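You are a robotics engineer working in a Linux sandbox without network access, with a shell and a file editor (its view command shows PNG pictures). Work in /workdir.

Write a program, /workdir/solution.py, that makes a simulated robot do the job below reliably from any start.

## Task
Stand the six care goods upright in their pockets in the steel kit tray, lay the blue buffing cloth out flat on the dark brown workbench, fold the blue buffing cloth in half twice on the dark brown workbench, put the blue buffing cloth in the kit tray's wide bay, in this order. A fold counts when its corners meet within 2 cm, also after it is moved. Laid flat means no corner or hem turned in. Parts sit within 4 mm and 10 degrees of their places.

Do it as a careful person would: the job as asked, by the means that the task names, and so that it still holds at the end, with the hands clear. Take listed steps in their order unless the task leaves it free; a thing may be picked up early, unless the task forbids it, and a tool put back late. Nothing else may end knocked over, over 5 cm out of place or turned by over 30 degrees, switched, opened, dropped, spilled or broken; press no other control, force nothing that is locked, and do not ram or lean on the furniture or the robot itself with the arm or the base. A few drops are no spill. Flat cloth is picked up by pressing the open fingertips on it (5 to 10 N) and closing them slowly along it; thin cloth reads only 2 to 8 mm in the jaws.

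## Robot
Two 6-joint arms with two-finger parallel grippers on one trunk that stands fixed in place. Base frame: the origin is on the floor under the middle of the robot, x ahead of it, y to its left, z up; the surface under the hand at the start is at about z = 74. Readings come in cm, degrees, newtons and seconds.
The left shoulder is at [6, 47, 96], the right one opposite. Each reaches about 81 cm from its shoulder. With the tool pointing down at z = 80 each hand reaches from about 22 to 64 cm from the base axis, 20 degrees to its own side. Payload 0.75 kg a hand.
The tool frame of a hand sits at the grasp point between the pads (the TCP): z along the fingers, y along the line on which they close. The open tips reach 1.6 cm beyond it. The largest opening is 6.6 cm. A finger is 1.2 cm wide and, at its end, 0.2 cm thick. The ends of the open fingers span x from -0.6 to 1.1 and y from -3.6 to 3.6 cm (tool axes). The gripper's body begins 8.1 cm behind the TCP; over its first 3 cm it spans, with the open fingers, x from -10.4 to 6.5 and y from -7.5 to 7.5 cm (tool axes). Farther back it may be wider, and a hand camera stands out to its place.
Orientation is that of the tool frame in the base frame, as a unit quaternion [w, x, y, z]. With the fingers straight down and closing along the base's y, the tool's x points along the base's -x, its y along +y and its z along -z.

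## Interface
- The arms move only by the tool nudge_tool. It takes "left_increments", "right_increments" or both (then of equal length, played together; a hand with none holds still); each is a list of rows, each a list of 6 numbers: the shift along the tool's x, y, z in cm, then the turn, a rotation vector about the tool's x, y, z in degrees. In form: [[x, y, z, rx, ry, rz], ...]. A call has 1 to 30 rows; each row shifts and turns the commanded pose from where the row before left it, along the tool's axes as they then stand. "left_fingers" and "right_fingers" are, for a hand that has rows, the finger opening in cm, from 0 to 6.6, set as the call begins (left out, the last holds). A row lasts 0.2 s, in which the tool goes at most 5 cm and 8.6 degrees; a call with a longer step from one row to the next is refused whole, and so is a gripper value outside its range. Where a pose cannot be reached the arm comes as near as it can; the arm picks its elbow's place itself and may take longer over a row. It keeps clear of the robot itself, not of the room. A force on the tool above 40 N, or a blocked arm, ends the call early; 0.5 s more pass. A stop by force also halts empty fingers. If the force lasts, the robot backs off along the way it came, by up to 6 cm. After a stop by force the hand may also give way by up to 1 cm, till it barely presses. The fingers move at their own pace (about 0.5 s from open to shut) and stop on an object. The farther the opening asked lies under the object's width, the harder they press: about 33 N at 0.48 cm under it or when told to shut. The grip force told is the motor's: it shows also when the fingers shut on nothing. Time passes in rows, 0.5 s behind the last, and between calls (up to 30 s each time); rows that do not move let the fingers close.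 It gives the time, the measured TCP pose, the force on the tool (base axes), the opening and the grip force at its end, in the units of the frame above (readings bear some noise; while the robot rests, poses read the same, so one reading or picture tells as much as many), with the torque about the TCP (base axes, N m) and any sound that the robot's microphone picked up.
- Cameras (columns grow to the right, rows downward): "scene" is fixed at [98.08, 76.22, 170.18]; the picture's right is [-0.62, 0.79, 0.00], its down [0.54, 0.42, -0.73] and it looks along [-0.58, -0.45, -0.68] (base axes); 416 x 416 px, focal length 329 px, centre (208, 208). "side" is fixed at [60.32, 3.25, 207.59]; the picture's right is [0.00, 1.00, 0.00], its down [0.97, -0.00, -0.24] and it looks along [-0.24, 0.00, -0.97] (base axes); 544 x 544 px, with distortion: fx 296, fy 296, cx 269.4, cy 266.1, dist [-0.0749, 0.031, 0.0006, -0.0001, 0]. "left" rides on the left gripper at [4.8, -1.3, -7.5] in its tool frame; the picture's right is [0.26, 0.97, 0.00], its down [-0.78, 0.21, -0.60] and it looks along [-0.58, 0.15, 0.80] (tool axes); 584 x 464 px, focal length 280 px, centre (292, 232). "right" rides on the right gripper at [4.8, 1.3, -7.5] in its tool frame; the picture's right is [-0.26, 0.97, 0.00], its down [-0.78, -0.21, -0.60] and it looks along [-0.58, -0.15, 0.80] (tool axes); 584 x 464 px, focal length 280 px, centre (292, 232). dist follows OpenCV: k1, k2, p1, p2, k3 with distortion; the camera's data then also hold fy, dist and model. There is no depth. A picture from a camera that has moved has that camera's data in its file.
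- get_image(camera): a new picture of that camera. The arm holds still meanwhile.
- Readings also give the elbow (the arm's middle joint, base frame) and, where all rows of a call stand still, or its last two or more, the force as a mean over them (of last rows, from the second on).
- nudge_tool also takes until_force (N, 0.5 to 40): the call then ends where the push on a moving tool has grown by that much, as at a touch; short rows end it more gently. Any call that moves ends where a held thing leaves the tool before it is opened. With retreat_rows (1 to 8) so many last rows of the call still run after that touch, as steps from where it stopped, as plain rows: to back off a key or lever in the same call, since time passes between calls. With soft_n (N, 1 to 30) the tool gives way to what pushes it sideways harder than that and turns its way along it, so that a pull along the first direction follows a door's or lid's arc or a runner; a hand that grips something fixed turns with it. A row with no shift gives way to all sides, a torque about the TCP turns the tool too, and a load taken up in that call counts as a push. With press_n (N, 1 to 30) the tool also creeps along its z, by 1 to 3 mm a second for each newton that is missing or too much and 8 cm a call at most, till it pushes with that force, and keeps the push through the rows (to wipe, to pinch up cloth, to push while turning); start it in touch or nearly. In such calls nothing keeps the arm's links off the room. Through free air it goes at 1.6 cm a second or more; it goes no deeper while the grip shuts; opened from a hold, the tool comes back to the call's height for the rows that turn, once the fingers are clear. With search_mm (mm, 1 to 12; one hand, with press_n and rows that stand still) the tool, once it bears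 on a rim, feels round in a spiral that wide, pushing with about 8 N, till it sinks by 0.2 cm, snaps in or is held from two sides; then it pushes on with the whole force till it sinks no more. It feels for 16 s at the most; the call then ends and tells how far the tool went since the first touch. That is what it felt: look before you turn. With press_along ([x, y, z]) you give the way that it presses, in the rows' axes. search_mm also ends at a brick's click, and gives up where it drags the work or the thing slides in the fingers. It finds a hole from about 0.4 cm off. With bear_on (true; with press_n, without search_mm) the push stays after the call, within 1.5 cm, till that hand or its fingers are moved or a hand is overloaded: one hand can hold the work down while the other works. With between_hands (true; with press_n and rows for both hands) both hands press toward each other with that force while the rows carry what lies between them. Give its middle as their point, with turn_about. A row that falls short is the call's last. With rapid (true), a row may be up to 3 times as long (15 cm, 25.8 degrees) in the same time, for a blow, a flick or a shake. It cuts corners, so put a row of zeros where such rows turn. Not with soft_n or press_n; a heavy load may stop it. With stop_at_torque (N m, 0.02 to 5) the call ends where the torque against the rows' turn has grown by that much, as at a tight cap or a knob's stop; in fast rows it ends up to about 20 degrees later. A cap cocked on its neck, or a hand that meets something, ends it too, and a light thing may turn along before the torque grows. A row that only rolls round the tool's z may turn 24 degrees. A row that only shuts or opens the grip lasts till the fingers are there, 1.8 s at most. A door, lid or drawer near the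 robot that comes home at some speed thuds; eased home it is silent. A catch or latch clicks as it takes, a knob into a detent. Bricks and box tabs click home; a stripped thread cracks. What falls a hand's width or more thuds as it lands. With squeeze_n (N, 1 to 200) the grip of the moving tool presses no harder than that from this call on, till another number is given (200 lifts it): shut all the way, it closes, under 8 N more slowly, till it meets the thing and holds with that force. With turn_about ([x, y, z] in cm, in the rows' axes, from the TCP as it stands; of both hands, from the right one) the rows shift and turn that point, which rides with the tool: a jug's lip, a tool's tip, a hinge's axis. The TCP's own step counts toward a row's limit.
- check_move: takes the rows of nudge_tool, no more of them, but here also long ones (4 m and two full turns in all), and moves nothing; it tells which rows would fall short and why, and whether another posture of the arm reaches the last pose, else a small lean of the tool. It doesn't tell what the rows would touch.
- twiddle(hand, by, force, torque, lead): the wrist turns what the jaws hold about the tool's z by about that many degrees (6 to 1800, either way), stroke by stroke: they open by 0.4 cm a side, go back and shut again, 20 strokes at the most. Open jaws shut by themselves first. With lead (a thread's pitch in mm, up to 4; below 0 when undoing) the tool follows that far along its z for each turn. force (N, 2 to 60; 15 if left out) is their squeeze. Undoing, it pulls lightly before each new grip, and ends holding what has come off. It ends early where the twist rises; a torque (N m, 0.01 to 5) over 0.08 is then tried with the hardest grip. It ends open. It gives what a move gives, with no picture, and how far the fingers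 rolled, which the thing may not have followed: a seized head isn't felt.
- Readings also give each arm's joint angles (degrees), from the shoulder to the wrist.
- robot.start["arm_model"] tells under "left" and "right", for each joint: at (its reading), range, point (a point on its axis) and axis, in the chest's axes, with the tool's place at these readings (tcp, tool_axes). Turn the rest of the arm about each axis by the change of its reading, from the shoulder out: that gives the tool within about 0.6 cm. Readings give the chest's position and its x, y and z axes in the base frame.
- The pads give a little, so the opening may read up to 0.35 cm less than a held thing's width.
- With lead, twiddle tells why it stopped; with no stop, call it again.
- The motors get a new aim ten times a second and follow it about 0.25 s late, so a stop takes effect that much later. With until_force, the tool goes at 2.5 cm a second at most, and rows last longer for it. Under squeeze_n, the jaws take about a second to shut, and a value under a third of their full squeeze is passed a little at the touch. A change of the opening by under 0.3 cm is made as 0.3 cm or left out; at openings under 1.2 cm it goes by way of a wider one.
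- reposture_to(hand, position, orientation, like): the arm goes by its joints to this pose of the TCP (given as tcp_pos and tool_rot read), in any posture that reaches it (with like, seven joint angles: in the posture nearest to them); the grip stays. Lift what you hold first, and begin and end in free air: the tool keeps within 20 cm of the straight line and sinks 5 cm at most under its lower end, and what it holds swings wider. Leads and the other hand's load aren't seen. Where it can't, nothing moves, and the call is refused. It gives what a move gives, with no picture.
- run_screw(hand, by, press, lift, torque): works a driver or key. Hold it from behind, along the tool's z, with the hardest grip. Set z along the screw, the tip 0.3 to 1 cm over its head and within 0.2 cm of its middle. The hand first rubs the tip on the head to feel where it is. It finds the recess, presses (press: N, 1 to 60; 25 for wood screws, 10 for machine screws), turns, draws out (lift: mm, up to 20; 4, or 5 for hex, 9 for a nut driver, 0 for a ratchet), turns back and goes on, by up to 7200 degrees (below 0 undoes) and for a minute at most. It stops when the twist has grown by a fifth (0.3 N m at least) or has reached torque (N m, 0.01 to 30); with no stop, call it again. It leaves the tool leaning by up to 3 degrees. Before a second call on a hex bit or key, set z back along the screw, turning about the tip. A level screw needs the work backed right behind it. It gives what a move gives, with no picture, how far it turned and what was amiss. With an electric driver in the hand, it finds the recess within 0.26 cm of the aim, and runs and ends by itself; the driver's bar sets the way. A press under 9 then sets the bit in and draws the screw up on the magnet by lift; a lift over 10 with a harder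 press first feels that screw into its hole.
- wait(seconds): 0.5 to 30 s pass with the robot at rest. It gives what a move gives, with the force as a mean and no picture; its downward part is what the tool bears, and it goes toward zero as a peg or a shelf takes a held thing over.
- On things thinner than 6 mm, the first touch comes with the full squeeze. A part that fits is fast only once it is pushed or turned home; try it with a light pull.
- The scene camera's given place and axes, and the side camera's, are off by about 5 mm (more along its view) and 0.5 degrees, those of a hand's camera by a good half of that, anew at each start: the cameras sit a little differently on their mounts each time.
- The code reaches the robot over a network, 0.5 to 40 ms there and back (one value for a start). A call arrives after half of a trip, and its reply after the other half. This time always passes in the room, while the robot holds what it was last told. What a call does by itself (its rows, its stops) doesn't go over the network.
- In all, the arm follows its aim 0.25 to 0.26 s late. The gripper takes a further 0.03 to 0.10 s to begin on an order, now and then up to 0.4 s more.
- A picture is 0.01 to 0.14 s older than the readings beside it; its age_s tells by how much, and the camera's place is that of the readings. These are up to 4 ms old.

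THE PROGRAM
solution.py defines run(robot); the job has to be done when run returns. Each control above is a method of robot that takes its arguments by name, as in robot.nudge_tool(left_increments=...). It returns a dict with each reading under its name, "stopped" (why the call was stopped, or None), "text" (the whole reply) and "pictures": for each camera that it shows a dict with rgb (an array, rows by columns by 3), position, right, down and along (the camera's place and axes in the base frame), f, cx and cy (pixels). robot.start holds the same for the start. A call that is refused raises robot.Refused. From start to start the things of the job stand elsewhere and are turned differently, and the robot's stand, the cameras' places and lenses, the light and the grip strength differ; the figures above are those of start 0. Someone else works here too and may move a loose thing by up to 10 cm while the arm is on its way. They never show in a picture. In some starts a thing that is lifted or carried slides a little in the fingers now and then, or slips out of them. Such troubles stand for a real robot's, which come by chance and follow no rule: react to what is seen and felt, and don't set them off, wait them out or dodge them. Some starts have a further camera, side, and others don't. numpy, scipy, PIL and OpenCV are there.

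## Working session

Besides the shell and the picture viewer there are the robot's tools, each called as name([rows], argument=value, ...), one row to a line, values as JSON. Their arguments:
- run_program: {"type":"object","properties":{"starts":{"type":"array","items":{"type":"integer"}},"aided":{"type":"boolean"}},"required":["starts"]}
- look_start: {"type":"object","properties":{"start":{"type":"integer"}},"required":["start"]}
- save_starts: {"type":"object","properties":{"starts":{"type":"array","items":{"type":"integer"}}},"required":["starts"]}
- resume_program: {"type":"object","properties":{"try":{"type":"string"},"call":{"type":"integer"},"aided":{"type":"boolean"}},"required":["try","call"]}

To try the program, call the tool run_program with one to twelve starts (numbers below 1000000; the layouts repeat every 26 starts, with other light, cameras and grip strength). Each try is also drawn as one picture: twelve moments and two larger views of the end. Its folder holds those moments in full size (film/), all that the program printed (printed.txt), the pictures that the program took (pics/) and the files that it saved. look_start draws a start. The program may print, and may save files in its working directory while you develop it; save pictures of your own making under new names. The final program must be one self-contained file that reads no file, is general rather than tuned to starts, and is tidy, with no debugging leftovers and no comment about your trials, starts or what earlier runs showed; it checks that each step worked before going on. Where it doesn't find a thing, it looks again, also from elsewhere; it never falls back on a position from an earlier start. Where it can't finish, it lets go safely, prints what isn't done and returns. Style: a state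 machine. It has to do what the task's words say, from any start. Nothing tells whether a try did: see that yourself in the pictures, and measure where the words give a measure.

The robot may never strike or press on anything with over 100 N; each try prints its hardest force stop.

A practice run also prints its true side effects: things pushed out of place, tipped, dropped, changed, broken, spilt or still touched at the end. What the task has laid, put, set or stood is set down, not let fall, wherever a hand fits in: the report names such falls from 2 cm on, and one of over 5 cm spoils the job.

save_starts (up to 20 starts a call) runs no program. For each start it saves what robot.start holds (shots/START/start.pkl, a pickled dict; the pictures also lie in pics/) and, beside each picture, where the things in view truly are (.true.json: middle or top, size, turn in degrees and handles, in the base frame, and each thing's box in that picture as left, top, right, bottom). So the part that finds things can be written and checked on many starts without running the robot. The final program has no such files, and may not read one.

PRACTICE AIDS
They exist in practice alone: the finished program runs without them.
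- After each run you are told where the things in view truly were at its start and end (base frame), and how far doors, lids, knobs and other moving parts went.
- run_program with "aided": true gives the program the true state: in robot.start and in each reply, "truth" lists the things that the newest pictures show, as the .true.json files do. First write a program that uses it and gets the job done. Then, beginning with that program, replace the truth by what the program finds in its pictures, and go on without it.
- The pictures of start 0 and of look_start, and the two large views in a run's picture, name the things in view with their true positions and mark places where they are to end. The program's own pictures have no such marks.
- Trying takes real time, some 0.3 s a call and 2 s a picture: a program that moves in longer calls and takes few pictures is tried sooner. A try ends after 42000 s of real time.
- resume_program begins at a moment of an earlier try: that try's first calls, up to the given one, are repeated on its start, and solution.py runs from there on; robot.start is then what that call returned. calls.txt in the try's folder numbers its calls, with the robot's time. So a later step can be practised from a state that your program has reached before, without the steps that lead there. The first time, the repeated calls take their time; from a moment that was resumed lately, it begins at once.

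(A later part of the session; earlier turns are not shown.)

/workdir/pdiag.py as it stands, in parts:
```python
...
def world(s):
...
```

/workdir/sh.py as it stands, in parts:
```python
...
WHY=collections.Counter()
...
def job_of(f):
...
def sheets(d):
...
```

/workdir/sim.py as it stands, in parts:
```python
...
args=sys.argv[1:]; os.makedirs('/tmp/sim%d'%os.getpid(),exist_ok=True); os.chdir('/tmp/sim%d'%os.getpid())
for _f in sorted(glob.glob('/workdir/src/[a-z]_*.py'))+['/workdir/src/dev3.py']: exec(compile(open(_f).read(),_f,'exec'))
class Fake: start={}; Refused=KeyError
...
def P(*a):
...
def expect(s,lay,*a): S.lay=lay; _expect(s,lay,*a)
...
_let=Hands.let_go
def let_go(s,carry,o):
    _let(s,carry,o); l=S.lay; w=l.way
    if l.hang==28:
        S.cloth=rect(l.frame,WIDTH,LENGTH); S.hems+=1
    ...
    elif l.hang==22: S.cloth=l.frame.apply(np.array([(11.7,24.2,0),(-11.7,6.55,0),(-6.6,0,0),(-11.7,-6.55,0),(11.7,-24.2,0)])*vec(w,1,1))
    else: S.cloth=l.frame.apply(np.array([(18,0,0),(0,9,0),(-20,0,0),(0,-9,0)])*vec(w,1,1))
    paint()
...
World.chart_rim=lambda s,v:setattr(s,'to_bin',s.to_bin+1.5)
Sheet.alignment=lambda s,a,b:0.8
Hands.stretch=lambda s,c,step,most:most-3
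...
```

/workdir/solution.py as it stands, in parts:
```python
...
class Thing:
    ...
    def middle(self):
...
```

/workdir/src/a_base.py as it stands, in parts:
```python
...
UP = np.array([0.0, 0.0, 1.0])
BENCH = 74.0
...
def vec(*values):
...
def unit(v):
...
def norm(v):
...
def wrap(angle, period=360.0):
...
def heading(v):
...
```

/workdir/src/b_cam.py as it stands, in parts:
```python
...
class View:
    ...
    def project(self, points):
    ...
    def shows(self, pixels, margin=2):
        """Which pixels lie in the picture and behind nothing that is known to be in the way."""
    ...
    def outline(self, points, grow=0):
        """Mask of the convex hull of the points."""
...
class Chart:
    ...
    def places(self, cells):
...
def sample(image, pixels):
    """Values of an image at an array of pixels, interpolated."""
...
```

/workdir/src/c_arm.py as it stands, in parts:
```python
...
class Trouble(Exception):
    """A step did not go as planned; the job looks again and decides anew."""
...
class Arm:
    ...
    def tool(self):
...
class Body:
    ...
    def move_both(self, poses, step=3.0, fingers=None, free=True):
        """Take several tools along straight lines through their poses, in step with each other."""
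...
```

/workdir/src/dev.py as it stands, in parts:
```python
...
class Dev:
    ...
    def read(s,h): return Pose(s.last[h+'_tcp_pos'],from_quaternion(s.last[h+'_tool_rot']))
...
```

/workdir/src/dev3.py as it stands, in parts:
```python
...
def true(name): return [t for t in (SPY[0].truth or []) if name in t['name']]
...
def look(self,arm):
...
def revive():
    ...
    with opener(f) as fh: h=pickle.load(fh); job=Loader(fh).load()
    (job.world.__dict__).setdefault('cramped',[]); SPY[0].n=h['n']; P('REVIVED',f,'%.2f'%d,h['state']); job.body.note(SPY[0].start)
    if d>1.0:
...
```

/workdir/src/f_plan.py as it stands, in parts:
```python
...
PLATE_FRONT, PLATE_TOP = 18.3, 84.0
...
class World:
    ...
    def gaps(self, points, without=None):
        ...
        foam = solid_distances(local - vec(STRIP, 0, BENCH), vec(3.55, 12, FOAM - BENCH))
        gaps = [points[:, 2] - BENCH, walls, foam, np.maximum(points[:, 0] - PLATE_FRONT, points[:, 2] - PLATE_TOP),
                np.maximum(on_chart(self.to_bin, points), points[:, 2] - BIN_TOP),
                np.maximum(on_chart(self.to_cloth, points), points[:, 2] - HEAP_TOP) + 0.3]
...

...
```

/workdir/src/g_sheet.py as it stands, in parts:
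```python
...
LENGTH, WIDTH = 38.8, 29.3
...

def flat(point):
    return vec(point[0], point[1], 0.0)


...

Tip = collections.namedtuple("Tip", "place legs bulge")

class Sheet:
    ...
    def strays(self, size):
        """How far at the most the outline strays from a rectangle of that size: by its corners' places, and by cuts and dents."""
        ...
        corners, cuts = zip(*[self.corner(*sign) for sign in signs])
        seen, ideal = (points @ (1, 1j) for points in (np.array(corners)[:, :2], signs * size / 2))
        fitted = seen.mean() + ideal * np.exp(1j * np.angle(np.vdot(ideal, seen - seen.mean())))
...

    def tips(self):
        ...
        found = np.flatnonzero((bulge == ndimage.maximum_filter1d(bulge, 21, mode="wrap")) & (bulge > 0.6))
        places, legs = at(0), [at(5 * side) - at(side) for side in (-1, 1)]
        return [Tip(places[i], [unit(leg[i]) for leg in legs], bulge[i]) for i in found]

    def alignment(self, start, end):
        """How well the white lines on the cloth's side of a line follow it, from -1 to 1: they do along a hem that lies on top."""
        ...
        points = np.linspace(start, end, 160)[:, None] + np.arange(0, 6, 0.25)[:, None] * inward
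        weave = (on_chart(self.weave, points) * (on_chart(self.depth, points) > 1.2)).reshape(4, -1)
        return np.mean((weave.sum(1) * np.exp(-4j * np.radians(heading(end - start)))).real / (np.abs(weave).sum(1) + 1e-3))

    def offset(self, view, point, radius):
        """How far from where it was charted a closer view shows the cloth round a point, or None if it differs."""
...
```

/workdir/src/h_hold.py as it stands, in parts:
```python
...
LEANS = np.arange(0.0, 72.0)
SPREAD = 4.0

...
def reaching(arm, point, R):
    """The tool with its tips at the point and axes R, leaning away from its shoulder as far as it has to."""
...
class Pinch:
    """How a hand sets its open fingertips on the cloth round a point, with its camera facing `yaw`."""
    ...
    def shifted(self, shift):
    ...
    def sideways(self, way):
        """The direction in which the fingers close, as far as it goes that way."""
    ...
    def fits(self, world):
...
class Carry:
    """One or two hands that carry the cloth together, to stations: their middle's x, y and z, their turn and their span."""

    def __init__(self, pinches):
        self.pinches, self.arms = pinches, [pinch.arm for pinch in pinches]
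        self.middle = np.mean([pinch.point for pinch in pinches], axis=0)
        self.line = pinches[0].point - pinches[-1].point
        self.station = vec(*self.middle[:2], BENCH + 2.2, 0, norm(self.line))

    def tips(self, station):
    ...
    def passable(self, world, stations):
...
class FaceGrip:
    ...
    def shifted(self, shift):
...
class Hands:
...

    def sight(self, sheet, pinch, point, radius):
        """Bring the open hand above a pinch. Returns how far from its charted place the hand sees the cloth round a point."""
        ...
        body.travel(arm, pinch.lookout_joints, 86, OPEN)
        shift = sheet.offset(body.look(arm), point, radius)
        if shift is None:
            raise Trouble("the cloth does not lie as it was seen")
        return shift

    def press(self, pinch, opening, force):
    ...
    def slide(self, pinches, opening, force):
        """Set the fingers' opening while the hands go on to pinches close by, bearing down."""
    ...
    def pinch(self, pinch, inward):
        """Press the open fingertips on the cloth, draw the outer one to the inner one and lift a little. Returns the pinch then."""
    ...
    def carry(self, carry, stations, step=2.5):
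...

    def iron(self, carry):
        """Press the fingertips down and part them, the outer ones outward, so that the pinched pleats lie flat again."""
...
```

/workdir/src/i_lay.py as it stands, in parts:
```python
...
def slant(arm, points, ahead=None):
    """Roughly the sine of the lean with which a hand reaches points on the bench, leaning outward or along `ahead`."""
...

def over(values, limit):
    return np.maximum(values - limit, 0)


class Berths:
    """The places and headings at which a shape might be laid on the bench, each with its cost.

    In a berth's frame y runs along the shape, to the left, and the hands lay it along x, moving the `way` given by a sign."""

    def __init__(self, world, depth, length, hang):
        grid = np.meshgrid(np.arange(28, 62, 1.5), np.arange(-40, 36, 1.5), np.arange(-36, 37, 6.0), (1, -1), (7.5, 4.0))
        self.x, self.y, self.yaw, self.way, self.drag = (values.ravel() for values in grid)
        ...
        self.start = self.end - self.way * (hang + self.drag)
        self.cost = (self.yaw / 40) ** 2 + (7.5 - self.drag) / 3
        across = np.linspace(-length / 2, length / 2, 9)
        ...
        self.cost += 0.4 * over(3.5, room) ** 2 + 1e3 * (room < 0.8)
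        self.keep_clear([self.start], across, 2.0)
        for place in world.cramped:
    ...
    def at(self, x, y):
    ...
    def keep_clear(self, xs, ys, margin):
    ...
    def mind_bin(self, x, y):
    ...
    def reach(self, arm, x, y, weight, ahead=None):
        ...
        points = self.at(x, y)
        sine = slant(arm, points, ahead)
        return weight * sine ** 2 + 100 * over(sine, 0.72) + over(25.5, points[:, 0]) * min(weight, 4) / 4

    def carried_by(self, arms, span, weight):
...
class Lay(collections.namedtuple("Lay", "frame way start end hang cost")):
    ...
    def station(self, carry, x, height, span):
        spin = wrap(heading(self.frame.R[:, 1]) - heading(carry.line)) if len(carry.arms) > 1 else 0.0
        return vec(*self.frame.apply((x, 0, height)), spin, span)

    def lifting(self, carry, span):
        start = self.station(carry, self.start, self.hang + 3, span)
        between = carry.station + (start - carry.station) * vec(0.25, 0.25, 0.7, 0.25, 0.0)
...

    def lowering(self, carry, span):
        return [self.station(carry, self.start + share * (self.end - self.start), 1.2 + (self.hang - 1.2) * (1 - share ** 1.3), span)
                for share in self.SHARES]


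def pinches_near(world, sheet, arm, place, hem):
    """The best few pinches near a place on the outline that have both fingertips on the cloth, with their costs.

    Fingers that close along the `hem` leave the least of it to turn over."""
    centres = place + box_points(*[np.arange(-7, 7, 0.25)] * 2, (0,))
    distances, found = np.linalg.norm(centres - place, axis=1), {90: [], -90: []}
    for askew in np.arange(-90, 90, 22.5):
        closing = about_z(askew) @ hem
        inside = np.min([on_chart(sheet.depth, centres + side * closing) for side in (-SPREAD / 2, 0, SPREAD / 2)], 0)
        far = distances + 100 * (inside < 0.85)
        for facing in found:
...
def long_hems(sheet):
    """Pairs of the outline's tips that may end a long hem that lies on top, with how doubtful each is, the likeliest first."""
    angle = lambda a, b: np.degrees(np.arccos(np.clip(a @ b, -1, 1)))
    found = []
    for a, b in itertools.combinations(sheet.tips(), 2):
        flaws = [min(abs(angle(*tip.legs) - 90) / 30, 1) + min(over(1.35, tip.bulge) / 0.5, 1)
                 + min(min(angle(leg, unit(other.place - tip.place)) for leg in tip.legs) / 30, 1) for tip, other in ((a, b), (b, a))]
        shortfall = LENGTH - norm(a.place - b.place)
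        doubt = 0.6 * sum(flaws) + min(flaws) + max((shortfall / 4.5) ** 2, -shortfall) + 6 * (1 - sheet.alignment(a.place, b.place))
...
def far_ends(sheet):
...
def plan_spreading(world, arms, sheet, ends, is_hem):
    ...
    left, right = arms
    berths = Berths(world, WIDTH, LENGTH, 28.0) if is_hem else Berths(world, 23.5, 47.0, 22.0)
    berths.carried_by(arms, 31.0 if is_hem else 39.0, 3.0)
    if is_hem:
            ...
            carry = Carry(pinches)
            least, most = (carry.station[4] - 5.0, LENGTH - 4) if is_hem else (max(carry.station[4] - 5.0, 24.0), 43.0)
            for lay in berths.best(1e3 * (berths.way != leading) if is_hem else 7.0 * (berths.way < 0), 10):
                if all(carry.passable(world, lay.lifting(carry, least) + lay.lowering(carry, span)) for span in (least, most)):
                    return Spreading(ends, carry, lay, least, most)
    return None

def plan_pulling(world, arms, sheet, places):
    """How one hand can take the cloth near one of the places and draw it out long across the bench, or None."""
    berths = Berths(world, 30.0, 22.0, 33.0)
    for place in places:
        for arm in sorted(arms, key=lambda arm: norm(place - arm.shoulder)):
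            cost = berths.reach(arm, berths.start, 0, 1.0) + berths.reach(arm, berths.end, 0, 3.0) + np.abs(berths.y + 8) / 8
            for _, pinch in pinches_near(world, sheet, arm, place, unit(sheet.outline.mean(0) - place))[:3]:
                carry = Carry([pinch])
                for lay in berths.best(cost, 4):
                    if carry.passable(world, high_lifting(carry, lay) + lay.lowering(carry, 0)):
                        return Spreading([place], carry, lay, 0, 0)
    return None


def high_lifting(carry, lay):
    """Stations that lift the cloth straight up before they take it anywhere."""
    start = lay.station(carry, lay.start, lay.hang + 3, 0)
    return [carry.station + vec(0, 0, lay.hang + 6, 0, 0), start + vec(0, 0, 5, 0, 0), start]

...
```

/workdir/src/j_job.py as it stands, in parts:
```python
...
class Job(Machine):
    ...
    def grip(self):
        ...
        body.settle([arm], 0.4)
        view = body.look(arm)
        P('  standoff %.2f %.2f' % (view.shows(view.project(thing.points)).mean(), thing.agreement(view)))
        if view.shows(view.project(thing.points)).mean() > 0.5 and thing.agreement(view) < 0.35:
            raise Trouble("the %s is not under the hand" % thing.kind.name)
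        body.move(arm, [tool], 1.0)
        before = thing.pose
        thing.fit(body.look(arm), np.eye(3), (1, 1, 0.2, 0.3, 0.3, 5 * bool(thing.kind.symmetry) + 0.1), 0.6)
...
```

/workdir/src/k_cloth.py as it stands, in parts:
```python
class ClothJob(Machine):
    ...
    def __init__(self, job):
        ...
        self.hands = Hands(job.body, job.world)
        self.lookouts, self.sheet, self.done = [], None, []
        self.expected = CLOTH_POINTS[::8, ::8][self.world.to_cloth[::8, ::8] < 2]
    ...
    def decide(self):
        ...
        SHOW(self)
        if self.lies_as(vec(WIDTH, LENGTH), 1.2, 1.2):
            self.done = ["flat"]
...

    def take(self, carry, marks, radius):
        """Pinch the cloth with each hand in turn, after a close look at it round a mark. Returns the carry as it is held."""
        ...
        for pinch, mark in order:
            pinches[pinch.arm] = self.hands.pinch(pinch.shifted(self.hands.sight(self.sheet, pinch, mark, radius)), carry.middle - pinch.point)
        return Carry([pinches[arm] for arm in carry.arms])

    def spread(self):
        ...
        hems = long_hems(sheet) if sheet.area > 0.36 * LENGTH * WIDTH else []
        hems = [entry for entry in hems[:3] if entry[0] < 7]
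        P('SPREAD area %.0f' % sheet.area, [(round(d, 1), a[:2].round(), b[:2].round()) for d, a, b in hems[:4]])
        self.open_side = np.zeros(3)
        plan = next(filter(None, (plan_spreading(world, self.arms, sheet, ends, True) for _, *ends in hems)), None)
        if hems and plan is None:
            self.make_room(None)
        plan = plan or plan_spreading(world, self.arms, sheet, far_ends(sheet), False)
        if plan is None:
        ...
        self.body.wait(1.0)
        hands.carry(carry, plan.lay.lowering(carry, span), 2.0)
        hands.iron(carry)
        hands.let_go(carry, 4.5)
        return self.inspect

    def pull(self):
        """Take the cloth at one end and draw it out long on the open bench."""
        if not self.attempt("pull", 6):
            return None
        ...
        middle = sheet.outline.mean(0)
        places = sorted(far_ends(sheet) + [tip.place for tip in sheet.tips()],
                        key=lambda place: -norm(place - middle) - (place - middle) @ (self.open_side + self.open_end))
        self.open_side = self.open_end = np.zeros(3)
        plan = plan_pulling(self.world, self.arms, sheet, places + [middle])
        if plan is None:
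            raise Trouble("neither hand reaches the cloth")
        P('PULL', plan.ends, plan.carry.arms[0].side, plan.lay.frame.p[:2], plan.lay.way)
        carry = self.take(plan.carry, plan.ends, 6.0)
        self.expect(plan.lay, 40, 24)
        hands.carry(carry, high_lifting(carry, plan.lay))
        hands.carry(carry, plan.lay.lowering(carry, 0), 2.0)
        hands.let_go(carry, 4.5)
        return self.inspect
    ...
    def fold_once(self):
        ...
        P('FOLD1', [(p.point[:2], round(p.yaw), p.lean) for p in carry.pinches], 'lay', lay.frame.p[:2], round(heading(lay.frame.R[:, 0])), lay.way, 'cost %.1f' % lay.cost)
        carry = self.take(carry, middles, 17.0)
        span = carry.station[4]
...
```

```bash
cd /workdir && python3 - <<'E'
def sub(f,a,b,n=1):
    s=open(f).read(); assert a in s,(f,a); open(f,'w').write(s.replace(a,b) if n==0 else s.replace(a,b,n))
# shoulders
sub('src/f_plan.py',"""        gaps = [points[:, 2] - BENCH, walls, foam, np.maximum(points[:, 0] - PLATE_FRONT, points[:, 2] - PLATE_TOP),
""","""        columns = np.maximum(np.hypot(points[:, 0] - 6, np.abs(points[:, 1]) - 47) - 14, points[:, 2] - 98)
        gaps = [points[:, 2] - BENCH, walls, foam, np.minimum(np.maximum(points[:, 0] - PLATE_FRONT, points[:, 2] - PLATE_TOP), columns),
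""")
# tips with flaws
sub('src/g_sheet.py','Tip = collections.namedtuple("Tip", "place legs bulge")','Tip = collections.namedtuple("Tip", "place legs flaw")')
sub('src/g_sheet.py',"""def flat(point):""","""def over(values, limit):
    return np.maximum(values - limit, 0)


def angle_between(a, b):
    return np.degrees(np.arccos(np.clip(a @ b, -1, 1)))


def flat(point):""")
sub('src/i_lay.py',"""def over(values, limit):
    return np.maximum(values - limit, 0)


""","")
sub('src/g_sheet.py',"""        \"\"\"The outline's convex corners, each with the directions of its two legs.\"\"\"""","""        \"\"\"The outline's convex corners, each with the directions of its two legs and how unlike a true corner it is.\"\"\"""")
sub('src/g_sheet.py',"""        places, legs = at(0), [at(5 * side) - at(side) for side in (-1, 1)]
        return [Tip(places[i], [unit(leg[i]) for leg in legs], bulge[i]) for i in found]
""","""        legs = [[unit(at(5 * side)[i] - at(side)[i]) for side in (-1, 1)] for i in found]
        return [Tip(at(0)[i], pair, min(abs(angle_between(*pair) - 90) / 30, 1) + min(over(1.35, bulge[i]) / 0.5, 1))
                for i, pair in zip(found, legs)]
""")
sub('src/g_sheet.py',"""    def offset(self, view, point, radius):""","""    def true_corners(self):
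        \"\"\"The places of the outline's tips, those first that are square and lie along the white lines.\"\"\"
        doubt = lambda tip: tip.flaw - sum(self.alignment(tip.place, tip.place + 9 * leg, 1) for leg in tip.legs)
        return [tip.place for tip in sorted(self.tips(), key=doubt)]

    def offset(self, view, point, radius):""")
sub('src/g_sheet.py',"def alignment(self, start, end):","def alignment(self, start, end, parts=4):")
sub('src/g_sheet.py',".reshape(4, -1)",".reshape(parts, -1)")
sub('src/g_sheet.py',"signs * size / 2))","signs * (size + 0.6) / 2))")
sub('src/g_sheet.py',"""Tip = collections""","""def white_line(view, point, along):
    \"\"\"The shift from a point to the white line that runs by it in the given direction; none if no line shows.\"\"\"
    across, steps = np.cross(UP, along), np.arange(-2.3, 2.31, 0.1)
    points = point + 0.2 * UP + steps[:, None, None] * across + np.arange(-1, 2.5, 0.2)[:, None] * along
    redness = np.median(sample(view.tint[..., 0] - view.tint[..., 1], view.project(points)), axis=1)
    peak = over(redness - np.median(redness), 0.5 * (redness.max() - np.median(redness))) * (np.abs(steps - steps[redness.argmax()]) < 0.7)
    P('  line %.2f at %.2f' % (redness.max() - np.median(redness), peak @ steps / (peak.sum() + 1e-9)))
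    return across * (peak @ steps / peak.sum() if peak.max() > 0.08 else 0.0)


Tip = collections""")
# long hems
sub('src/i_lay.py',"""    angle = lambda a, b: np.degrees(np.arccos(np.clip(a @ b, -1, 1)))
""","")
sub('src/i_lay.py',"""        flaws = [min(abs(angle(*tip.legs) - 90) / 30, 1) + min(over(1.35, tip.bulge) / 0.5, 1)
                 + min(min(angle(leg, unit(other.place - tip.place)) for leg in tip.legs) / 30, 1) for tip, other in ((a, b), (b, a))]
""","""        flaws = [tip.flaw + min(min(angle_between(leg, unit(other.place - tip.place)) for leg in tip.legs) / 30, 1)
                 for tip, other in ((a, b), (b, a))]
""")
# ears
sub('src/i_lay.py',"for side in (-SPREAD / 2, 0, SPREAD / 2)], 0)\n        far = distances + 100 * (inside < 0.85)","for side in (-SPREAD / 2 - 0.7, 0, SPREAD / 2 + 0.7)], 0)\n        far = distances + 100 * (inside < 1.1)")
sub('src/i_lay.py',"[np.arange(-7, 7, 0.25)]","[np.arange(-8, 8, 0.25)]")
sub('src/i_lay.py',"+ over(25.5, points[:, 0]) * min(weight, 4) / 4","+ near * min(weight, 4) / 4")
sub('src/i_lay.py',"        sine = slant(arm, points, ahead)\n","        sine = slant(arm, points, ahead)\n        near = over(25.5, points[:, 0]) + over(26, np.linalg.norm(points - arm.shoulder[:2], axis=1))\n")
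sub('src/i_lay.py',"self.keep_clear([self.start], across, 2.0)","self.keep_clear([self.start - 2 * self.way], across, 2.0)")
sub('src/i_lay.py',"Berths(world, WIDTH, LENGTH, 28.0)","Berths(world, WIDTH, LENGTH, 26.0)")
sub('src/i_lay.py',"self.hang + 3, span)","self.hang + 3.5, span)")
sub('src/i_lay.py',"""    def lowering(self, carry, span):
        return [self.station(carry, self.start + share * (self.end - self.start), 1.2 + (self.hang - 1.2) * (1 - share ** 1.3), span)
                for share in self.SHARES]
""","""    def lowering(self, carry, span):
        return [self.station(carry, self.start + share * (self.end - self.start), 1.2 + (self.hang - 1.2) * (1 - share ** 1.3), span)
                for share in self.SHARES]

    def ironing(self, carry, span):
        \"\"\"For each hand, the pinch with which it lands, sweeping inward, and the one at which its parted fingers end.\"\"\"
        strokes, ahead = [], self.way * self.frame.R[:, 0]
        station = self.station(carry, self.end, 0, span)
        for held, tip in zip(carry.pinches, carry.tips(station)):
            outward = unit(tip - station[:3]) if len(carry.arms) > 1 else ahead
            landed = Pinch(held.arm, tip - SWEEP * outward - ahead, held.yaw + station[3])
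            strokes.append((landed, landed.shifted(SWEEP * outward + landed.sideways(outward) * SPREAD / 2 + 2.2 * ahead)))
        return strokes
""")
sub('src/i_lay.py',"""                if all(carry.passable(world, lay.lifting(carry, least) + lay.lowering(carry, span)) for span in (least, most)):
                    return""","""                if all(pinch.fits(world) for stroke in lay.ironing(carry, most - 3) for pinch in stroke if is_hem) \\
                        and all(carry.passable(world, lay.lifting(carry, least) + lay.lowering(carry, span)) for span in (least, most)):
                    return""")
sub('src/i_lay.py',"(carry.station[4] - 5.0, LENGTH - 4) if is_hem","(carry.station[4] - 5.0, LENGTH - 5.5) if is_hem")
sub('src/i_lay.py',"carried_by(arms, 31.0 if","carried_by(arms, 31.5 if")
sub('src/h_hold.py',"SPREAD = 4.0","SPREAD, SWEEP = 4.0, 1.5")
s=open('src/h_hold.py').read(); i=s.index("    def iron(self"); j=s.index("    def let_go")
s=s[:i]+'''    def iron(self, strokes):
        """Land the fingertips and part them under pressure, so that the pinched pleats lie flat again."""
        fitting = [all(pinch.fits(self.world) for pinch in stroke) for stroke in strokes]
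        P('  iron', fitting)
        self.body.move_both({landed.arm: [reaching(landed.arm, landed.point + 1.2 * UP, landed.level) if not fits
                                          else landed.tool.shifted(0.4 * UP)] for (landed, _), fits in zip(strokes, fitting)}, 1.5, free=False)
        for pinches, opening in zip(zip(*itertools.compress(strokes, fitting)), (None, SPREAD + 0.4)):
            self.slide(pinches, opening, 4)

'''+s[j:]
open('src/h_hold.py','w').write(s)
sub('src/h_hold.py',"""        shift = sheet.offset(body.look(arm), point, radius)
        if shift is None:
            raise Trouble("the cloth does not lie as it was seen")
        return shift
""","""        view = body.look(arm)
        shift = sheet.offset(view, point, radius)
        if shift is None:
            raise Trouble("the cloth does not lie as it was seen")
        return shift + white_line(view, pinch.point + shift, unit(pinch.point - point)) if on_line else shift
""")
sub('src/h_hold.py',"def sight(self, sheet, pinch, point, radius):","def sight(self, sheet, pinch, point, radius, on_line=False):")
f='src/k_cloth.py'
sub(f,"def take(self, carry, marks, radius):","def take(self, carry, marks, radius, on_line=False):")
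sub(f,"""            pinches[pinch.arm] = self.hands.pinch(pinch.shifted(self.hands.sight(self.sheet, pinch, mark, radius)), carry.middle - pinch.point)
""","""            shift = self.hands.sight(self.sheet, pinch, mark, radius, on_line)
            pinches[pinch.arm] = self.hands.pinch(pinch.shifted(shift), carry.middle - pinch.point)
""")
sub(f,"self.take(carry, middles, 17.0)","self.take(carry, middles, 17.0, True)")
sub(f,"self.lookouts, self.sheet, self.done = [], None, []","self.lookouts, self.sheet, self.done, self.holds = [], None, [], []")
sub(f,"""        hems = [entry for entry in hems[:3] if entry[0] < 7]
        P('SPREAD area %.0f' % sheet.area, [(round(d, 1), a[:2].round(), b[:2].round()) for d, a, b in hems[:4]])
""","""        P('SPREAD area %.0f' % sheet.area, [(round(d, 1), a[:2].round(), b[:2].round()) for d, a, b in hems[:3]])
        misled = self.holds[-1:] == ["hem"] and sheet.area < 0.75 * LENGTH * WIDTH
        hems = [entry for entry in hems[:3] if entry[0] < (3 if misled else 5)]
        if not hems and (misled or self.holds[-2:] == ["ends", "ends"]):
            return self.pull
""")
sub(f,"""        if hems and plan is None:
            self.make_room(None)
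""","""        hold = "hem" if plan else "ends"
        if hems and plan is None:
            self.make_room(None)
""")
sub(f,"""        hands.carry(carry, plan.lay.lowering(carry, span), 2.0)
        hands.iron(carry)
        hands.let_go(carry, 4.5)
        return self.inspect
""","""        self.holds.append(hold)
        hands.carry(carry, plan.lay.lowering(carry, span)[:-1], 2.0)
        hands.iron(plan.lay.ironing(carry, span))
        hands.let_go(carry, 4.5)
        return self.inspect
""")
sub(f,"""        \"\"\"Take the cloth at one end and draw it out long on the open bench.\"\"\"
        if not self.attempt("pull", 6):""","""        \"\"\"Take the cloth by a corner and draw it out long on the open bench.\"\"\"
        if not self.attempt("pull", 10):""")
sub(f,"""        places = sorted(far_ends(sheet) + [tip.place for tip in sheet.tips()],
                        key=lambda place: -norm(place - middle) - (place - middle) @ (self.open_side + self.open_end))
""","""        places = sorted(sheet.true_corners(), key=lambda place: (middle - place) @ (self.open_side + self.open_end))
""")
sub(f,"places + [middle])","places + far_ends(sheet) + [middle])")
sub(f,"""        hands.carry(carry, plan.lay.lowering(carry, 0), 2.0)
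        hands.let_go""","""        self.holds.append("corner")
        hands.carry(carry, plan.lay.lowering(carry, 0)[:-1], 2.0)
        hands.iron(plan.lay.ironing(carry, 0))
        hands.let_go""")
sub('sim.py',"l.hang==28","l.hang==26")
sub('sim.py',"Sheet.alignment=lambda s,a,b:0.8","Sheet.alignment=lambda s,a,b,p=4:0.8")
sub('src/dev3.py',"(job.world.__dict__).setdefault('cramped',[]);","(job.world.__dict__).setdefault('cramped',[]); job.__dict__.setdefault('holds',[]);")
E
cat > /tmp/z.py <<'E'
exec(open('sh.py').read())
ims=[]
for d in ('123_start3','123_start9','123_start8','123_start20'):
    for s in sheets(d):
        if s.area>1000:
            c=s.true[2]; g=np.sort(spatial.distance.pdist(c)); print(d,s.n,s.true[:2],g[:4].round(1),np.round(s.strays(vec(WIDTH,LENGTH)),2))
        else:
            t=s.true_corners(); c=s.true[2]; print(d,s.n,'   corners',[round(np.linalg.norm((c-p)[:,:2],axis=1).min(),1) for p in t[:4]])
E
python3 /tmp/z.py
```

```text
123_start3 65    corners [np.float64(0.9), np.float64(8.3), np.float64(0.4), np.float64(10.4)]
123_start3 73    corners [np.float64(0.6), np.float64(10.9), np.float64(6.4), np.float64(13.1)]
123_start3 118    corners [np.float64(0.4), np.float64(0.7), np.float64(8.1), np.float64(0.8)]
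123_start3 157    corners [np.float64(0.4), np.float64(0.6), np.float64(0.3), np.float64(9.4)]
123_start3 195    corners [np.float64(0.1), np.float64(0.1), np.float64(4.7), np.float64(4.6)]
123_start3 234    corners [np.float64(0.1), np.float64(0.2), np.float64(2.2), np.float64(6.1)]
123_start3 268    corners [np.float64(0.3), np.float64(0.3), np.float64(2.2), np.float64(5.1)]
123_start9 58    corners [np.float64(9.2), np.float64(3.1), np.float64(0.7), np.float64(13.7)]
123_start9 86    corners [np.float64(4.6), np.float64(5.2), np.float64(0.7), np.float64(5.5)]
123_start9 120    corners [np.float64(0.1), np.float64(0.2), np.float64(2.6), np.float64(5.6)]
123_start9 156    corners [np.float64(1.2), np.float64(0.7), np.float64(0.1), np.float64(8.6)]
123_start9 175    corners [np.float64(0.5), np.float64(0.1), np.float64(0.9), np.float64(10.7)]
123_start9 215 (0.93, 76.4) [25.  26.4 37.4 37.5] [1.98 1.36]
123_start9 252 (0.93, 75.7) [26.7 27.2 38.5 38.7] [1.4  0.76]
123_start9 280    corners [np.float64(12.4), np.float64(0.3), np.float64(10.3), np.float64(0.5)]
123_start8 68    corners [np.float64(1.1), np.float64(11.5), np.float64(0.4), np.float64(2.5)]
123_start8 105    corners [np.float64(0.4), np.float64(0.3), np.float64(7.1), np.float64(0.3)]
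123_start8 141    corners [np.float64(0.6), np.float64(4.2), np.float64(0.4), np.float64(17.2)]
123_start8 179 (0.97, 75.4) [27.6 29.2 39.3 39.6] [1.12 0.74]
123_start8 210    corners [np.float64(0.6), np.float64(14.9), np.float64(0.3), np.float64(13.7)]
123_start20 63    corners [np.float64(1.0), np.float64(2.5), np.float64(11.3), np.float64(3.9)]
123_start20 108    corners [np.float64(0.7), np.float64(0.3), np.float64(8.1), np.float64(0.3)]
123_start20 145    corners [np.float64(1.2), np.float64(0.3), np.float64(0.5), np.float64(11.4)]
123_start20 180 (0.95, 76.2) [26.8 28.4 33.1 38.8] [1.89 1.91]
123_start20 230 (0.95, 75.5) [25.4 28.6 33.2 39. ] [2.18 1.83]
123_start20 264 (0.97, 75.5) [25.6 29.  34.2 38.6] [1.   2.85]
```

```bash
cd /workdir && cat > ed.py <<'E'
def sub(f,a,b,n=1):
    f=f if '.' in f else __import__('glob').glob('/workdir/src/%s_*.py'%f)[0]
    s=open(f).read(); assert a in s,(f,a); open(f,'w').write(s.replace(a,b) if n==0 else s.replace(a,b,n))
def between(f,a,b,new):
    f=f if '.' in f else __import__('glob').glob('/workdir/src/%s_*.py'%f)[0]
    s=open(f).read(); i=s.index(a); j=s.index(b,i) if b else len(s); open(f,'w').write(s[:i]+new+s[j:])
E
python3 - <<'E'
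from ed import *
between('i',"    def ironing(","def pinches_near",'''    def ironing(self, carry, span):
        """For each hand, the pinch with which it lands, sweeping its corner out, and the one at which its parted fingers end."""
        strokes, ahead = [], self.way * self.frame.R[:, 0]
        station = self.lowering(carry, span)[-2]
        for held, tip in zip(carry.pinches, carry.tips(station)):
            outward, onward = (unit(tip - station[:3]), 2.3 * ahead) if len(carry.arms) > 1 else (ahead, 0)
            landed = Pinch(held.arm, tip - SWEEP * outward + onward, held.yaw + station[3])
            strokes.append((landed, landed.shifted(SWEEP * outward + landed.sideways(outward) * SPREAD / 2 + 2.2 * ahead)))
        return strokes


''')
sub('i',"""        spin = wrap(heading(self.frame.R[:, 1]) - heading(carry.line)) if len(carry.arms) > 1 else 0.0
""","""        spin = wrap(heading(self.frame.R[:, 1] if len(carry.arms) > 1 else self.way * self.frame.R[:, 0]) - heading(carry.line))
""")
sub('h','''    def __init__(self, pinches):
        self.pinches, self.arms = pinches, [pinch.arm for pinch in pinches]
        self.middle = np.mean([pinch.point for pinch in pinches], axis=0)
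        self.line = pinches[0].point - pinches[-1].point
        self.station = vec(*self.middle[:2], BENCH + 2.2, 0, norm(self.line))
''','''    def __init__(self, pinches, behind=None):
        self.pinches, self.arms = pinches, [pinch.arm for pinch in pinches]
        self.behind = behind
        self.middle = np.mean([pinch.point for pinch in pinches], axis=0)
        self.line = pinches[0].point - (pinches[-1].point if behind is None else behind)
        self.station = vec(*self.middle[:2], BENCH + 2.2, 0, norm(pinches[0].point - pinches[-1].point))
''')
sub('h','''their middle's x, y and z, their turn and their span."""''','''their middle's x, y and z, their turn and their span.

    A single hand leads the cloth away from a point `behind` it."""''')
between('i',"def plan_pulling","def high_lifting",'''def plan_pulling(world, arms, sheet, places):
    """How one hand can take the cloth near one of the places and draw it out long across the bench, or None."""
    berths = Berths(world, 30.0, 22.0, 35.0)
    for place in places:
        near = sheet.outline[np.linalg.norm(sheet.outline - place, axis=1) < 10]
        inward = unit(near.mean(0) - place + 0.02 * (sheet.outline.mean(0) - place))
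        spin = wrap(berths.yaw + 90 * (1 + berths.way) - heading(inward))
        for arm in sorted(arms, key=lambda arm: norm(place - arm.shoulder)):
            cost = berths.reach(arm, berths.start, 0, 1.0) + berths.reach(arm, berths.end, 0, 3.0) + np.abs(berths.y + 8) / 8
            for _, pinch in pinches_near(world, sheet, arm, place, inward)[:3]:
                carry = Carry([pinch], pinch.point + 20 * inward)
                for lay in berths.best(cost + np.abs(spin) / 120 + 2 * (berths.way < 0), 5):
                    if carry.passable(world, high_lifting(carry, lay) + lay.lowering(carry, 0)):
                        return Spreading([place], carry, lay, 0, 0)
    return None


''')
sub('k',"pinch.shifted(shift), carry.middle - pinch.point)","pinch.shifted(shift), (carry.middle if carry.behind is None else carry.behind) - pinch.point)")
sub('k',"Carry([pinches[arm] for arm in carry.arms])","Carry([pinches[arm] for arm in carry.arms], carry.behind)")
sub('k',"vec(WIDTH, LENGTH), 1.2, 1.2)","vec(WIDTH, LENGTH), 1.25, 1.2)")
E
(timeout 500 python3 -u sim.py 3 4 5 24 > /tmp/s1.txt 2>&1 & timeout 500 python3 -u sim.py 0 9 13 20 > /tmp/s2.txt 2>&1; wait); cat /tmp/s1.txt /tmp/s2.txt | sed 's/array//g; s/  */ /g' | grep -v "why\|FOLD2\|STOW" | sed 's/\[(.*)\] lay/lay/' | cut -c1-150
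cat > /tmp/z.py <<'E'
exec(open('sh.py').read())
for d,n in (('123_start3',118),('123_start3',157),('123_start3',195),('123_start9',156),('123_start9',120),('123_start20',108),('123_start8',105),('123_start8',68)):
    j=job_of('runs/%s/ck_%d.pkz'%(d,n)); c=j.sheet.true_corners(); WHY.clear(); p=plan_pulling(j.world,j.arms,j.sheet,c)
    print(d,n,c[0][:2],p and (p.ends[0][:2],p.carry.arms[0].side,p.lay.frame.p[:2],round(heading(p.lay.frame.R[:,0])),p.lay.way,p.lay.station(p.carry,0,0,0)[3].round(),[x.fits(j.world) for x in p.lay.ironing(p.carry,0)[0]]),dict(WHY))
E
python3 /tmp/z.py | sed 's/array//g; s/np.[a-z0-9]*//g; s/  */ /g'
```

```text
== layout 3 tray [41.6 50.3] 177 table [ 60. -10.5]
 plan [33.8 20. ] [52.8 1.8] lay [46. 3.5] -6 1 hang 22.0 cost 0.6
ARMS MEET 0.8
ARMS MEET 1.0
ARMS MEET 0.9
ARMS MEET 0.4
ARMS MEET 0.6
TROUBLE cramped [46.15 3.66 74. ]
 plan [59.8 26.2] [ 54.8 -21.2] lay [46. -4.] -6 1 hang 22.0 cost 0.8
 plan [60.2 18.38] [33.8 -9.35] lay [41.5 -4. ] 0 -1 hang 26.0 cost 1.8
 plan [56.2 15.2] [ 56.2 -23.2] lay [41.5 -2.5] 0 1 hang 26.0 cost 2.9
FOLD1 lay [ 35.5 -20.5] 6 -1 cost 10.5
END ['flat', 'first fold', 'second fold', 'bay'] {'spread': 4, 'first fold': 1, 'second fold': 1, 'stow': 1} calls 204 sim 384 cpu 11
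== layout 4 tray [36.5 26.9] 171 table [ 55. -35.5]
 plan [28. -3.8] [ 47.4 -22.4] lay [ 41.5 -11.5] -6 1 hang 22.0 cost 6.1
 plan [55.54 11. ] [ 29.4 -16.95] lay [47.5 -8.5] 12 -1 hang 26.0 cost 1.7
 plan [57.42 13.58] [ 65.77 -24.4 ] lay [47.5 -7. ] 12 1 hang 26.0 cost 5.6
FOLD1 lay [ 35.5 -25. ] 6 -1 cost 3.2
END ['flat', 'first fold', 'second fold', 'bay'] {'spread': 3, 'first fold': 1, 'second fold': 1, 'stow': 1} calls 173 sim 326 cpu 8
== layout 5 tray [43.8 53. ] -93 table [ 65. -10.5]
TROUBLE cramped [47.32 15.43 74. ]
PULL [([39.06, 23.4 , 74. ])] left [53.5 3.5] 1
 plan [67.6 13.6] [37.8 -7.8] lay [46. 0.5] 0 1 hang 22.0 cost 0.1
 plan [57.74 24.2 ] [34.63 -6.23] lay [47.5 0.5] 0 -1 hang 26.0 cost 2.2
 plan [62.2 19.8] [ 62.2 -18.6] lay [46. 0.5] 0 1 hang 26.0 cost 1.6
FOLD1 lay [ 41.5 -29.5] 6 1 cost 8.5
END ['flat', 'first fold', 'second fold', 'bay'] {'spread': 4, 'pull': 1, 'first fold': 1, 'second fold': 1, 'stow': 1} calls 194 sim 387 cpu 8
== layout 24 tray [32.7 21.2] 94 table [ 50. -40.5]
TROUBLE cramped [ 41.8 -18.81 74. ]
PULL [([34.48, -8.6 , 74. ])] right [ 55. -13.] 1
TROUBLE cramped [ 54.26 -13.18 74. ]
PULL [([ 35.61, -10.99, 74. ])] right [ 40. -10.] -1
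TROUBLE cramped [ 40.71 -10.46 74. ]
PULL [([22.8 , -6.25, 74. ])] right [ 55. -19.] 1
TROUBLE cramped [ 54.35 -18.84 74. ]
PULL [([ 35.8 , -21.02, 74. ])] right [ 38.5 -14.5] -1
TROUBLE cramped [ 39.38 -14.98 74. ]
PULL [([ 21.2 , -12.51, 74. ])] right [ 38.5 -10. ] -1
END [] {'spread': 6, 'pull': 5} calls 99 sim 206 cpu 22
== layout 0 tray [37.7 28.3] -89 table [ 60. -30.5]
TROUBLE cramped [50.44 -4.91 74. ]
PULL [([38.4 , -0.96, 74. ])] right [ 53.5 -16. ] 1
TROUBLE cramped [ 52.62 -16.22 74. ]
PULL [([ 37.88, -27.4 , 74. ])] right [ 50.5 -11.5] 1
 plan [33.6 -1.6] [ 65.6 -20.2] lay [ 43. -14.5] -6 1 hang 22.0 cost 2.4
 plan [57.14 8. ] [ 30.8 -19.95] lay [44.5 -7. ] 12 -1 hang 26.0 cost 4.1
 plan [54.8 14.77] [ 62.8 -22.71] lay [41.5 -7. ] 0 1 hang 26.0 cost 2.8
FOLD1 lay [ 38.5 -25. ] 12 -1 cost 2.9
END ['flat', 'first fold', 'second fold', 'bay'] {'spread': 5, 'pull': 2, 'first fold': 1, 'second fold': 1, 'stow': 1} calls 201 sim 389 cpu 9
== layout 9 tray [37.7 30.6] -90 table [ 60. -20.5]
 plan [30.4 4.2] [56.4 -5. ] lay [ 44.5 -10. ] 0 1 hang 22.0 cost 1.1
ARMS MEET 0.6
ARMS MEET 0.6
 plan [56.2 13.54] [ 33.03 -16.83] lay [41.5 -5.5] 0 -1 hang 26.0 cost 1.8
 plan [56.17 13.8 ] [ 56.2 -24.57] lay [41.5 -5.5] 0 1 hang 26.0 cost 3.0
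FOLD1 lay [ 35.5 -25. ] 6 -1 cost 7.6
END ['flat', 'first fold', 'second fold', 'bay'] {'spread': 3, 'first fold': 1, 'second fold': 1, 'stow': 1} calls 168 sim 329 cpu 8
== layout 13 tray [32.7 28.5] -92 table [ 55. -35.5]
TROUBLE cramped [ 37.74 -15.91 74. ]
PULL [([ 26.2 , -14.78, 74. ])] right [ 55. -10.] 1
TROUBLE cramped [54.33 -9.45 74. ]
PULL [([36.44, -3.8 , 74. ])] right [40. -4.] -1
 plan [23.2 1.6] [ 58.6 -10.2] lay [ 41.5 -13. ] -6 1 hang 22.0 cost 4.0
 plan [30.8 -5.05] [ 50.2 -37.6] lay [ 46. -10.] 18 -1 hang 26.0 cost 1.7
 plan [53.8 13. ] [ 65.8 -23.92] lay [46. -7.] 18 1 hang 26.0 cost 3.1
FOLD1 lay [ 35.5 -25. ] 6 -1 cost 2.8
END ['flat', 'first fold', 'second fold', 'bay'] {'spread': 5, 'pull': 2, 'first fold': 1, 'second fold': 1, 'stow': 1} calls 205 sim 392 cpu 18
== layout 20 tray [38. 33.4] -90 table [ 60. -30.5]
 plan [26.8 -8.4] [ 54. -16.6] lay [ 46. -10.] -6 1 hang 22.0 cost 1.1
ARMS MEET 0.9
 plan [60.2 12.38] [ 33.8 -15.35] lay [46. -2.5] 6 -1 hang 26.0 cost 1.0
 plan [58.6 18.15] [ 62.6 -19.99] lay [43. -2.5] 0 1 hang 26.0 cost 1.5
FOLD1 lay [ 38.5 -25. ] 12 -1 cost 2.9
END ['flat', 'first fold', 'second fold', 'bay'] {'spread': 3, 'first fold': 1, 'second fold': 1, 'stow': 1} calls 176 sim 332 cpu 7
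123_start3 118 [ 53.78 -25. ] (([ 53.78, -25. ]), 'right', ([49., 5.]), -36, (1), (38.0), [False, False]) {}
123_start3 157 [ 52.57 -11.83] (([ 52.57, -11.83]), 'right', ([49., 5.]), -36, (1), (-15.0), [True_, False_]) {}
123_start3 195 [ 51. -10.97] (([ 51. , -10.97]), 'right', ([49., 5.]), -36, (1), (-12.0), [True_, False_]) {}
123_start9 156 [ 52.4 -17.78] (([ 52.4 , -17.78]), 'right', ([49. , -5.5]), -24, (1), (-2.0), [True_, False_]) {}
123_start9 120 [ 38.8 -26.17] (([ 38.8 , -26.17]), 'right', ([ 49., -10.]), 36, (1), (-171.0), [False, False]) {'joints right': 1}
123_start20 108 [49. 9.78] (([49. , 9.78]), 'left', ([49., -4.]), 36, (1), (-81.0), [True_, False]) {}
123_start8 105 [ 35.49 -20.49] (([ 35.49, -20.49]), 'right', ([ 41.5, -37. ]), -24, (-1), (-49.0), [True_, True_]) {'joints right': 2}
123_start8 68 [30.25 26.15] (([30.25, 26.15]), 'left', ([53.5, 5. ]), 36, (1), (-60.0), [True_, True_]) {}
```

```bash
cd /workdir && python3 - <<'E'
from ed import *
sub('i',"def __init__(self, world, depth, length, hang):","def __init__(self, world, depth, length, hang, yaw=0.0):")
sub('i',"np.arange(-36, 37, 6.0), (1, -1)","yaw + np.arange(-36, 37, 6.0), (1, -1)")
sub('i',"self.cost = (self.yaw / 40) ** 2","self.cost = ((self.yaw - yaw) / 40) ** 2")
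sub('i',"""    berths = Berths(world, 30.0, 22.0, 35.0)
""","""    berths = Berths(world, 40.0, 22.0, 35.0, 90.0)
    berths.cost += sum(berths.reach(arm, 19 * arm.sign, 0, 4.0) for arm in arms)
    berths.mind_bin(-19, 0)
""")
sub('i',"berths.reach(arm, berths.end, 0, 3.0) + np.abs(berths.y + 8) / 8","berths.reach(arm, berths.end, 0, 6.0, berths.left)")
sub('i',"cost + np.abs(spin) / 120 + 2 * (berths.way < 0), 5)","cost + np.abs(spin) / 120, 8)")
sub('k',"""        if not hems and (misled or self.holds[-2:] == ["ends", "ends"]):""","""        heaped = self.holds[-1:] != ["corner"] and sheet.area < 0.3 * LENGTH * WIDTH
        if not hems and (misled or heaped or self.holds[-2:] == ["ends", "ends"]):""")
sub('k',"self.expect(plan.lay, 40, 24)","self.expect(plan.lay, 48, 24)")
sub('sim.py',"[(18,0,0),(0,9,0),(-20,0,0),(0,-9,0)]","[(21,0,0),(5,11,0),(-23,0,0),(5,-11,0)]")
sub('src/k_cloth.py',"plan.lay.frame.p[:2], plan.lay.way)","plan.lay.frame.p[:2], round(heading(plan.lay.frame.R[:, 0])), plan.lay.way, 'spin %.0f cost %.1f' % (plan.lay.station(plan.carry, 0, 0, 0)[3], plan.lay.cost))")
E
(timeout 500 python3 -u sim.py 3 4 5 24 17 > /tmp/s1.txt 2>&1 & timeout 500 python3 -u sim.py 0 9 13 20 12 > /tmp/s2.txt 2>&1; wait); cat /tmp/s1.txt /tmp/s2.txt | sed 's/array//g; s/  */ /g' | grep -v "why\|FOLD\|STOW\|hang 26" | sed 's/\[(.*)\] lay/lay/' | cut -c1-150;  python3 /tmp/z.py | sed 's/array//g; s/np.[a-z0-9]*//g; s/  */ /g'
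```

```text
== layout 3 tray [41.6 50.3] 177 table [ 60. -10.5]
PULL [([31.68, 4.2 , 74. ])] left [38.5 14. ] 90 1 spin -127 cost 1.3
 plan [38.6 34.8] [38.6 -8.4] lay [46. 3.5] -6 1 hang 22.0 cost 0.6
TROUBLE cramped [46.15 3.66 74. ]
 plan [59.8 26.2] [ 54.8 -21.2] lay [46. -4.] -6 1 hang 22.0 cost 0.8
END ['flat', 'first fold', 'second fold', 'bay'] {'spread': 5, 'pull': 1, 'first fold': 1, 'second fold': 1, 'stow': 1} calls 223 sim 429 cpu 12
== layout 4 tray [36.5 26.9] 171 table [ 55. -35.5]
PULL [([27. , -6.39, 74. ])] right [ 37. -19.] 96 1 spin -71 cost 0.6
 plan [34.8 1.4] [ 39.2 -41. ] lay [ 41.5 -11.5] -6 1 hang 22.0 cost 6.1
END ['flat', 'first fold', 'second fold', 'bay'] {'spread': 4, 'pull': 1, 'first fold': 1, 'second fold': 1, 'stow': 1} calls 193 sim 361 cpu 9
== layout 5 tray [43.8 53. ] -93 table [ 65. -10.5]
PULL [([39.06, 23.4 , 74. ])] left [44.5 14. ] 90 1 spin -14 cost 0.6
 plan [44.6 34.6] [44.6 -8.4] lay [46. 0.5] 0 1 hang 22.0 cost 0.1
END ['flat', 'first fold', 'second fold', 'bay'] {'spread': 4, 'pull': 1, 'first fold': 1, 'second fold': 1, 'stow': 1} calls 194 sim 383 cpu 8
== layout 24 tray [32.7 21.2] 94 table [ 50. -40.5]
PULL [([34.48, -8.6 , 74. ])] right [ 34. -19.] 90 1 spin -2 cost 0.0
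 plan [34. 1.6] [ 34. -41.4] lay [ 38.5 -20.5] 0 1 hang 22.0 cost 13.4
TROUBLE cramped [ 44.55 -13. 74. ]
TROUBLE cramped [ 44.55 -13. 74. ]
PULL [([56.88, 7.6 , 74. ])] left [58. 8.] 60 1 spin 8 cost 5.7
TROUBLE cramped [59.66 7.01 74. ]
PULL [([68.18, 26. , 74. ])] left [56.5 8. ] 54 1 spin -10 cost 6.9
END [] {'spread': 6, 'pull': 3} calls 142 sim 288 cpu 18
== layout 17 tray [36.3 13.6] 91 table [ 55. -35.5]
PULL [([ 27.83, -12.63, 74. ])] right [ 34. -23.5] 90 1 spin -83 cost 0.8
 plan [34. -2.8] [ 34. -45.8] lay [ 38.5 -25. ] 0 -1 hang 22.0 cost 17.6
TROUBLE cramped [ 38.4 -25. 74. ]
TROUBLE cramped [ 38.4 -25. 74. ]
PULL [([ 50. , -31.78, 74. ])] right [ 34. -31.] 90 -1 spin -68 cost 1.6
TROUBLE cramped [ 32.12 -30.94 74. ]
PULL [([ 34. , -51.8, 74. ])] right [ 40. -31.] 102 -1 spin 12 cost 1.7
TROUBLE cramped [ 38.03 -31.27 74. ]
PULL [([ 44.2, -51.2, 74. ])] right [ 44.5 -29.5] 90 -1 spin -6 cost 2.0
END [] {'spread': 6, 'pull': 4} calls 122 sim 230 cpu 15
== layout 0 tray [37.7 28.3] -89 table [ 60. -30.5]
PULL [([38.4 , -0.96, 74. ])] right [ 43. -19.] 102 1 spin -75 cost 0.9
 plan [38.6 1.2] [ 47.6 -40.8] lay [ 43. -13.] 0 1 hang 22.0 cost 1.6
TROUBLE cramped [47.52 -8.5 74. ]
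 plan [29.6 4.6] [ 68.8 -20.2] lay [ 43. -13.] 0 1 hang 22.0 cost 1.8
END ['flat', 'first fold', 'second fold', 'bay'] {'spread': 5, 'pull': 1, 'first fold': 1, 'second fold': 1, 'stow': 1} calls 216 sim 400 cpu 9
== layout 9 tray [37.7 30.6] -90 table [ 60. -20.5]
PULL [([30.4 , 4.17, 74. ])] left [56.5 8. ] 54 -1 spin 73 cost 5.1
 plan [69.8 26. ] [44.2 -8.8] lay [ 41.5 -10. ] 0 1 hang 22.0 cost 1.3
END ['flat', 'first fold', 'second fold', 'bay'] {'spread': 4, 'pull': 1, 'first fold': 1, 'second fold': 1, 'stow': 1} calls 190 sim 374 cpu 9
== layout 13 tray [32.7 28.5] -92 table [ 55. -35.5]
PULL [([ 26.2 , -14.78, 74. ])] right [ 34. -20.5] 90 -1 spin 60 cost 0.5
 plan [34. 2.] [ 34. -41.] lay [ 41.5 -13. ] -6 1 hang 22.0 cost 3.5
END ['flat', 'first fold', 'second fold', 'bay'] {'spread': 4, 'pull': 1, 'first fold': 1, 'second fold': 1, 'stow': 1} calls 196 sim 370 cpu 9
== layout 20 tray [38. 33.4] -90 table [ 60. -30.5]
PULL [([28.52, -4.88, 74. ])] right [ 43. -19.] 102 1 spin -27 cost 0.5
 plan [38.6 1.2] [ 47.6 -40.8] lay [44.5 -7. ] 0 1 hang 22.0 cost 1.0
END ['flat', 'first fold', 'second fold', 'bay'] {'spread': 4, 'pull': 1, 'first fold': 1, 'second fold': 1, 'stow': 1} calls 193 sim 368 cpu 8
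== layout 12 tray [42.7 53.8] 178 table [ 60. -10.5]
PULL [([32.48, 7.2 , 74. ])] left [38.5 17. ] 90 1 spin -139 cost 1.3
 plan [38.6 37.6] [38.6 -5.4] lay [46. 3.5] -6 1 hang 22.0 cost 0.6
END ['flat', 'first fold', 'second fold', 'bay'] {'spread': 4, 'pull': 1, 'first fold': 1, 'second fold': 1, 'stow': 1} calls 197 sim 387 cpu 9
123_start3 118 [ 53.78 -25. ] (([ 53.78, -25. ]), 'right', ([ 40., -19.]), 96, (-1), (-10.0), [True_, True_]) {}
123_start3 157 [ 52.57 -11.83] (([ 52.57, -11.83]), 'right', ([ 40., -19.]), 96, (-1), (-63.0), [True_, True_]) {}
123_start3 195 [ 51. -10.97] (([ 51. , -10.97]), 'right', ([ 40., -19.]), 96, (-1), (-60.0), [True_, True_]) {}
123_start9 156 [ 52.4 -17.78] (([ 52.4 , -17.78]), 'right', ([ 43. , -17.5]), 102, (-1), (-56.0), [True_, True_]) {}
123_start9 120 [ 38.8 -26.17] (([ 38.8 , -26.17]), 'right', ([ 40. , -17.5]), 90, (-1), (63.0), [True_, True_]) {}
123_start20 108 [49. 9.78] (([49. , 9.78]), 'left', ([41.5, -5.5]), 54, (1), (-63.0), [True_, True_]) {}
123_start8 105 [ 35.49 -20.49] (([ 35.49, -20.49]), 'right', ([ 34. , -20.5]), 90, (-1), (65.0), [True_, True_]) {}
123_start8 68 [30.25 26.15] (([30.25, 26.15]), 'left', ([37. , 6.5]), 84, (1), (-12.0), [True_, True_]) {}
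```

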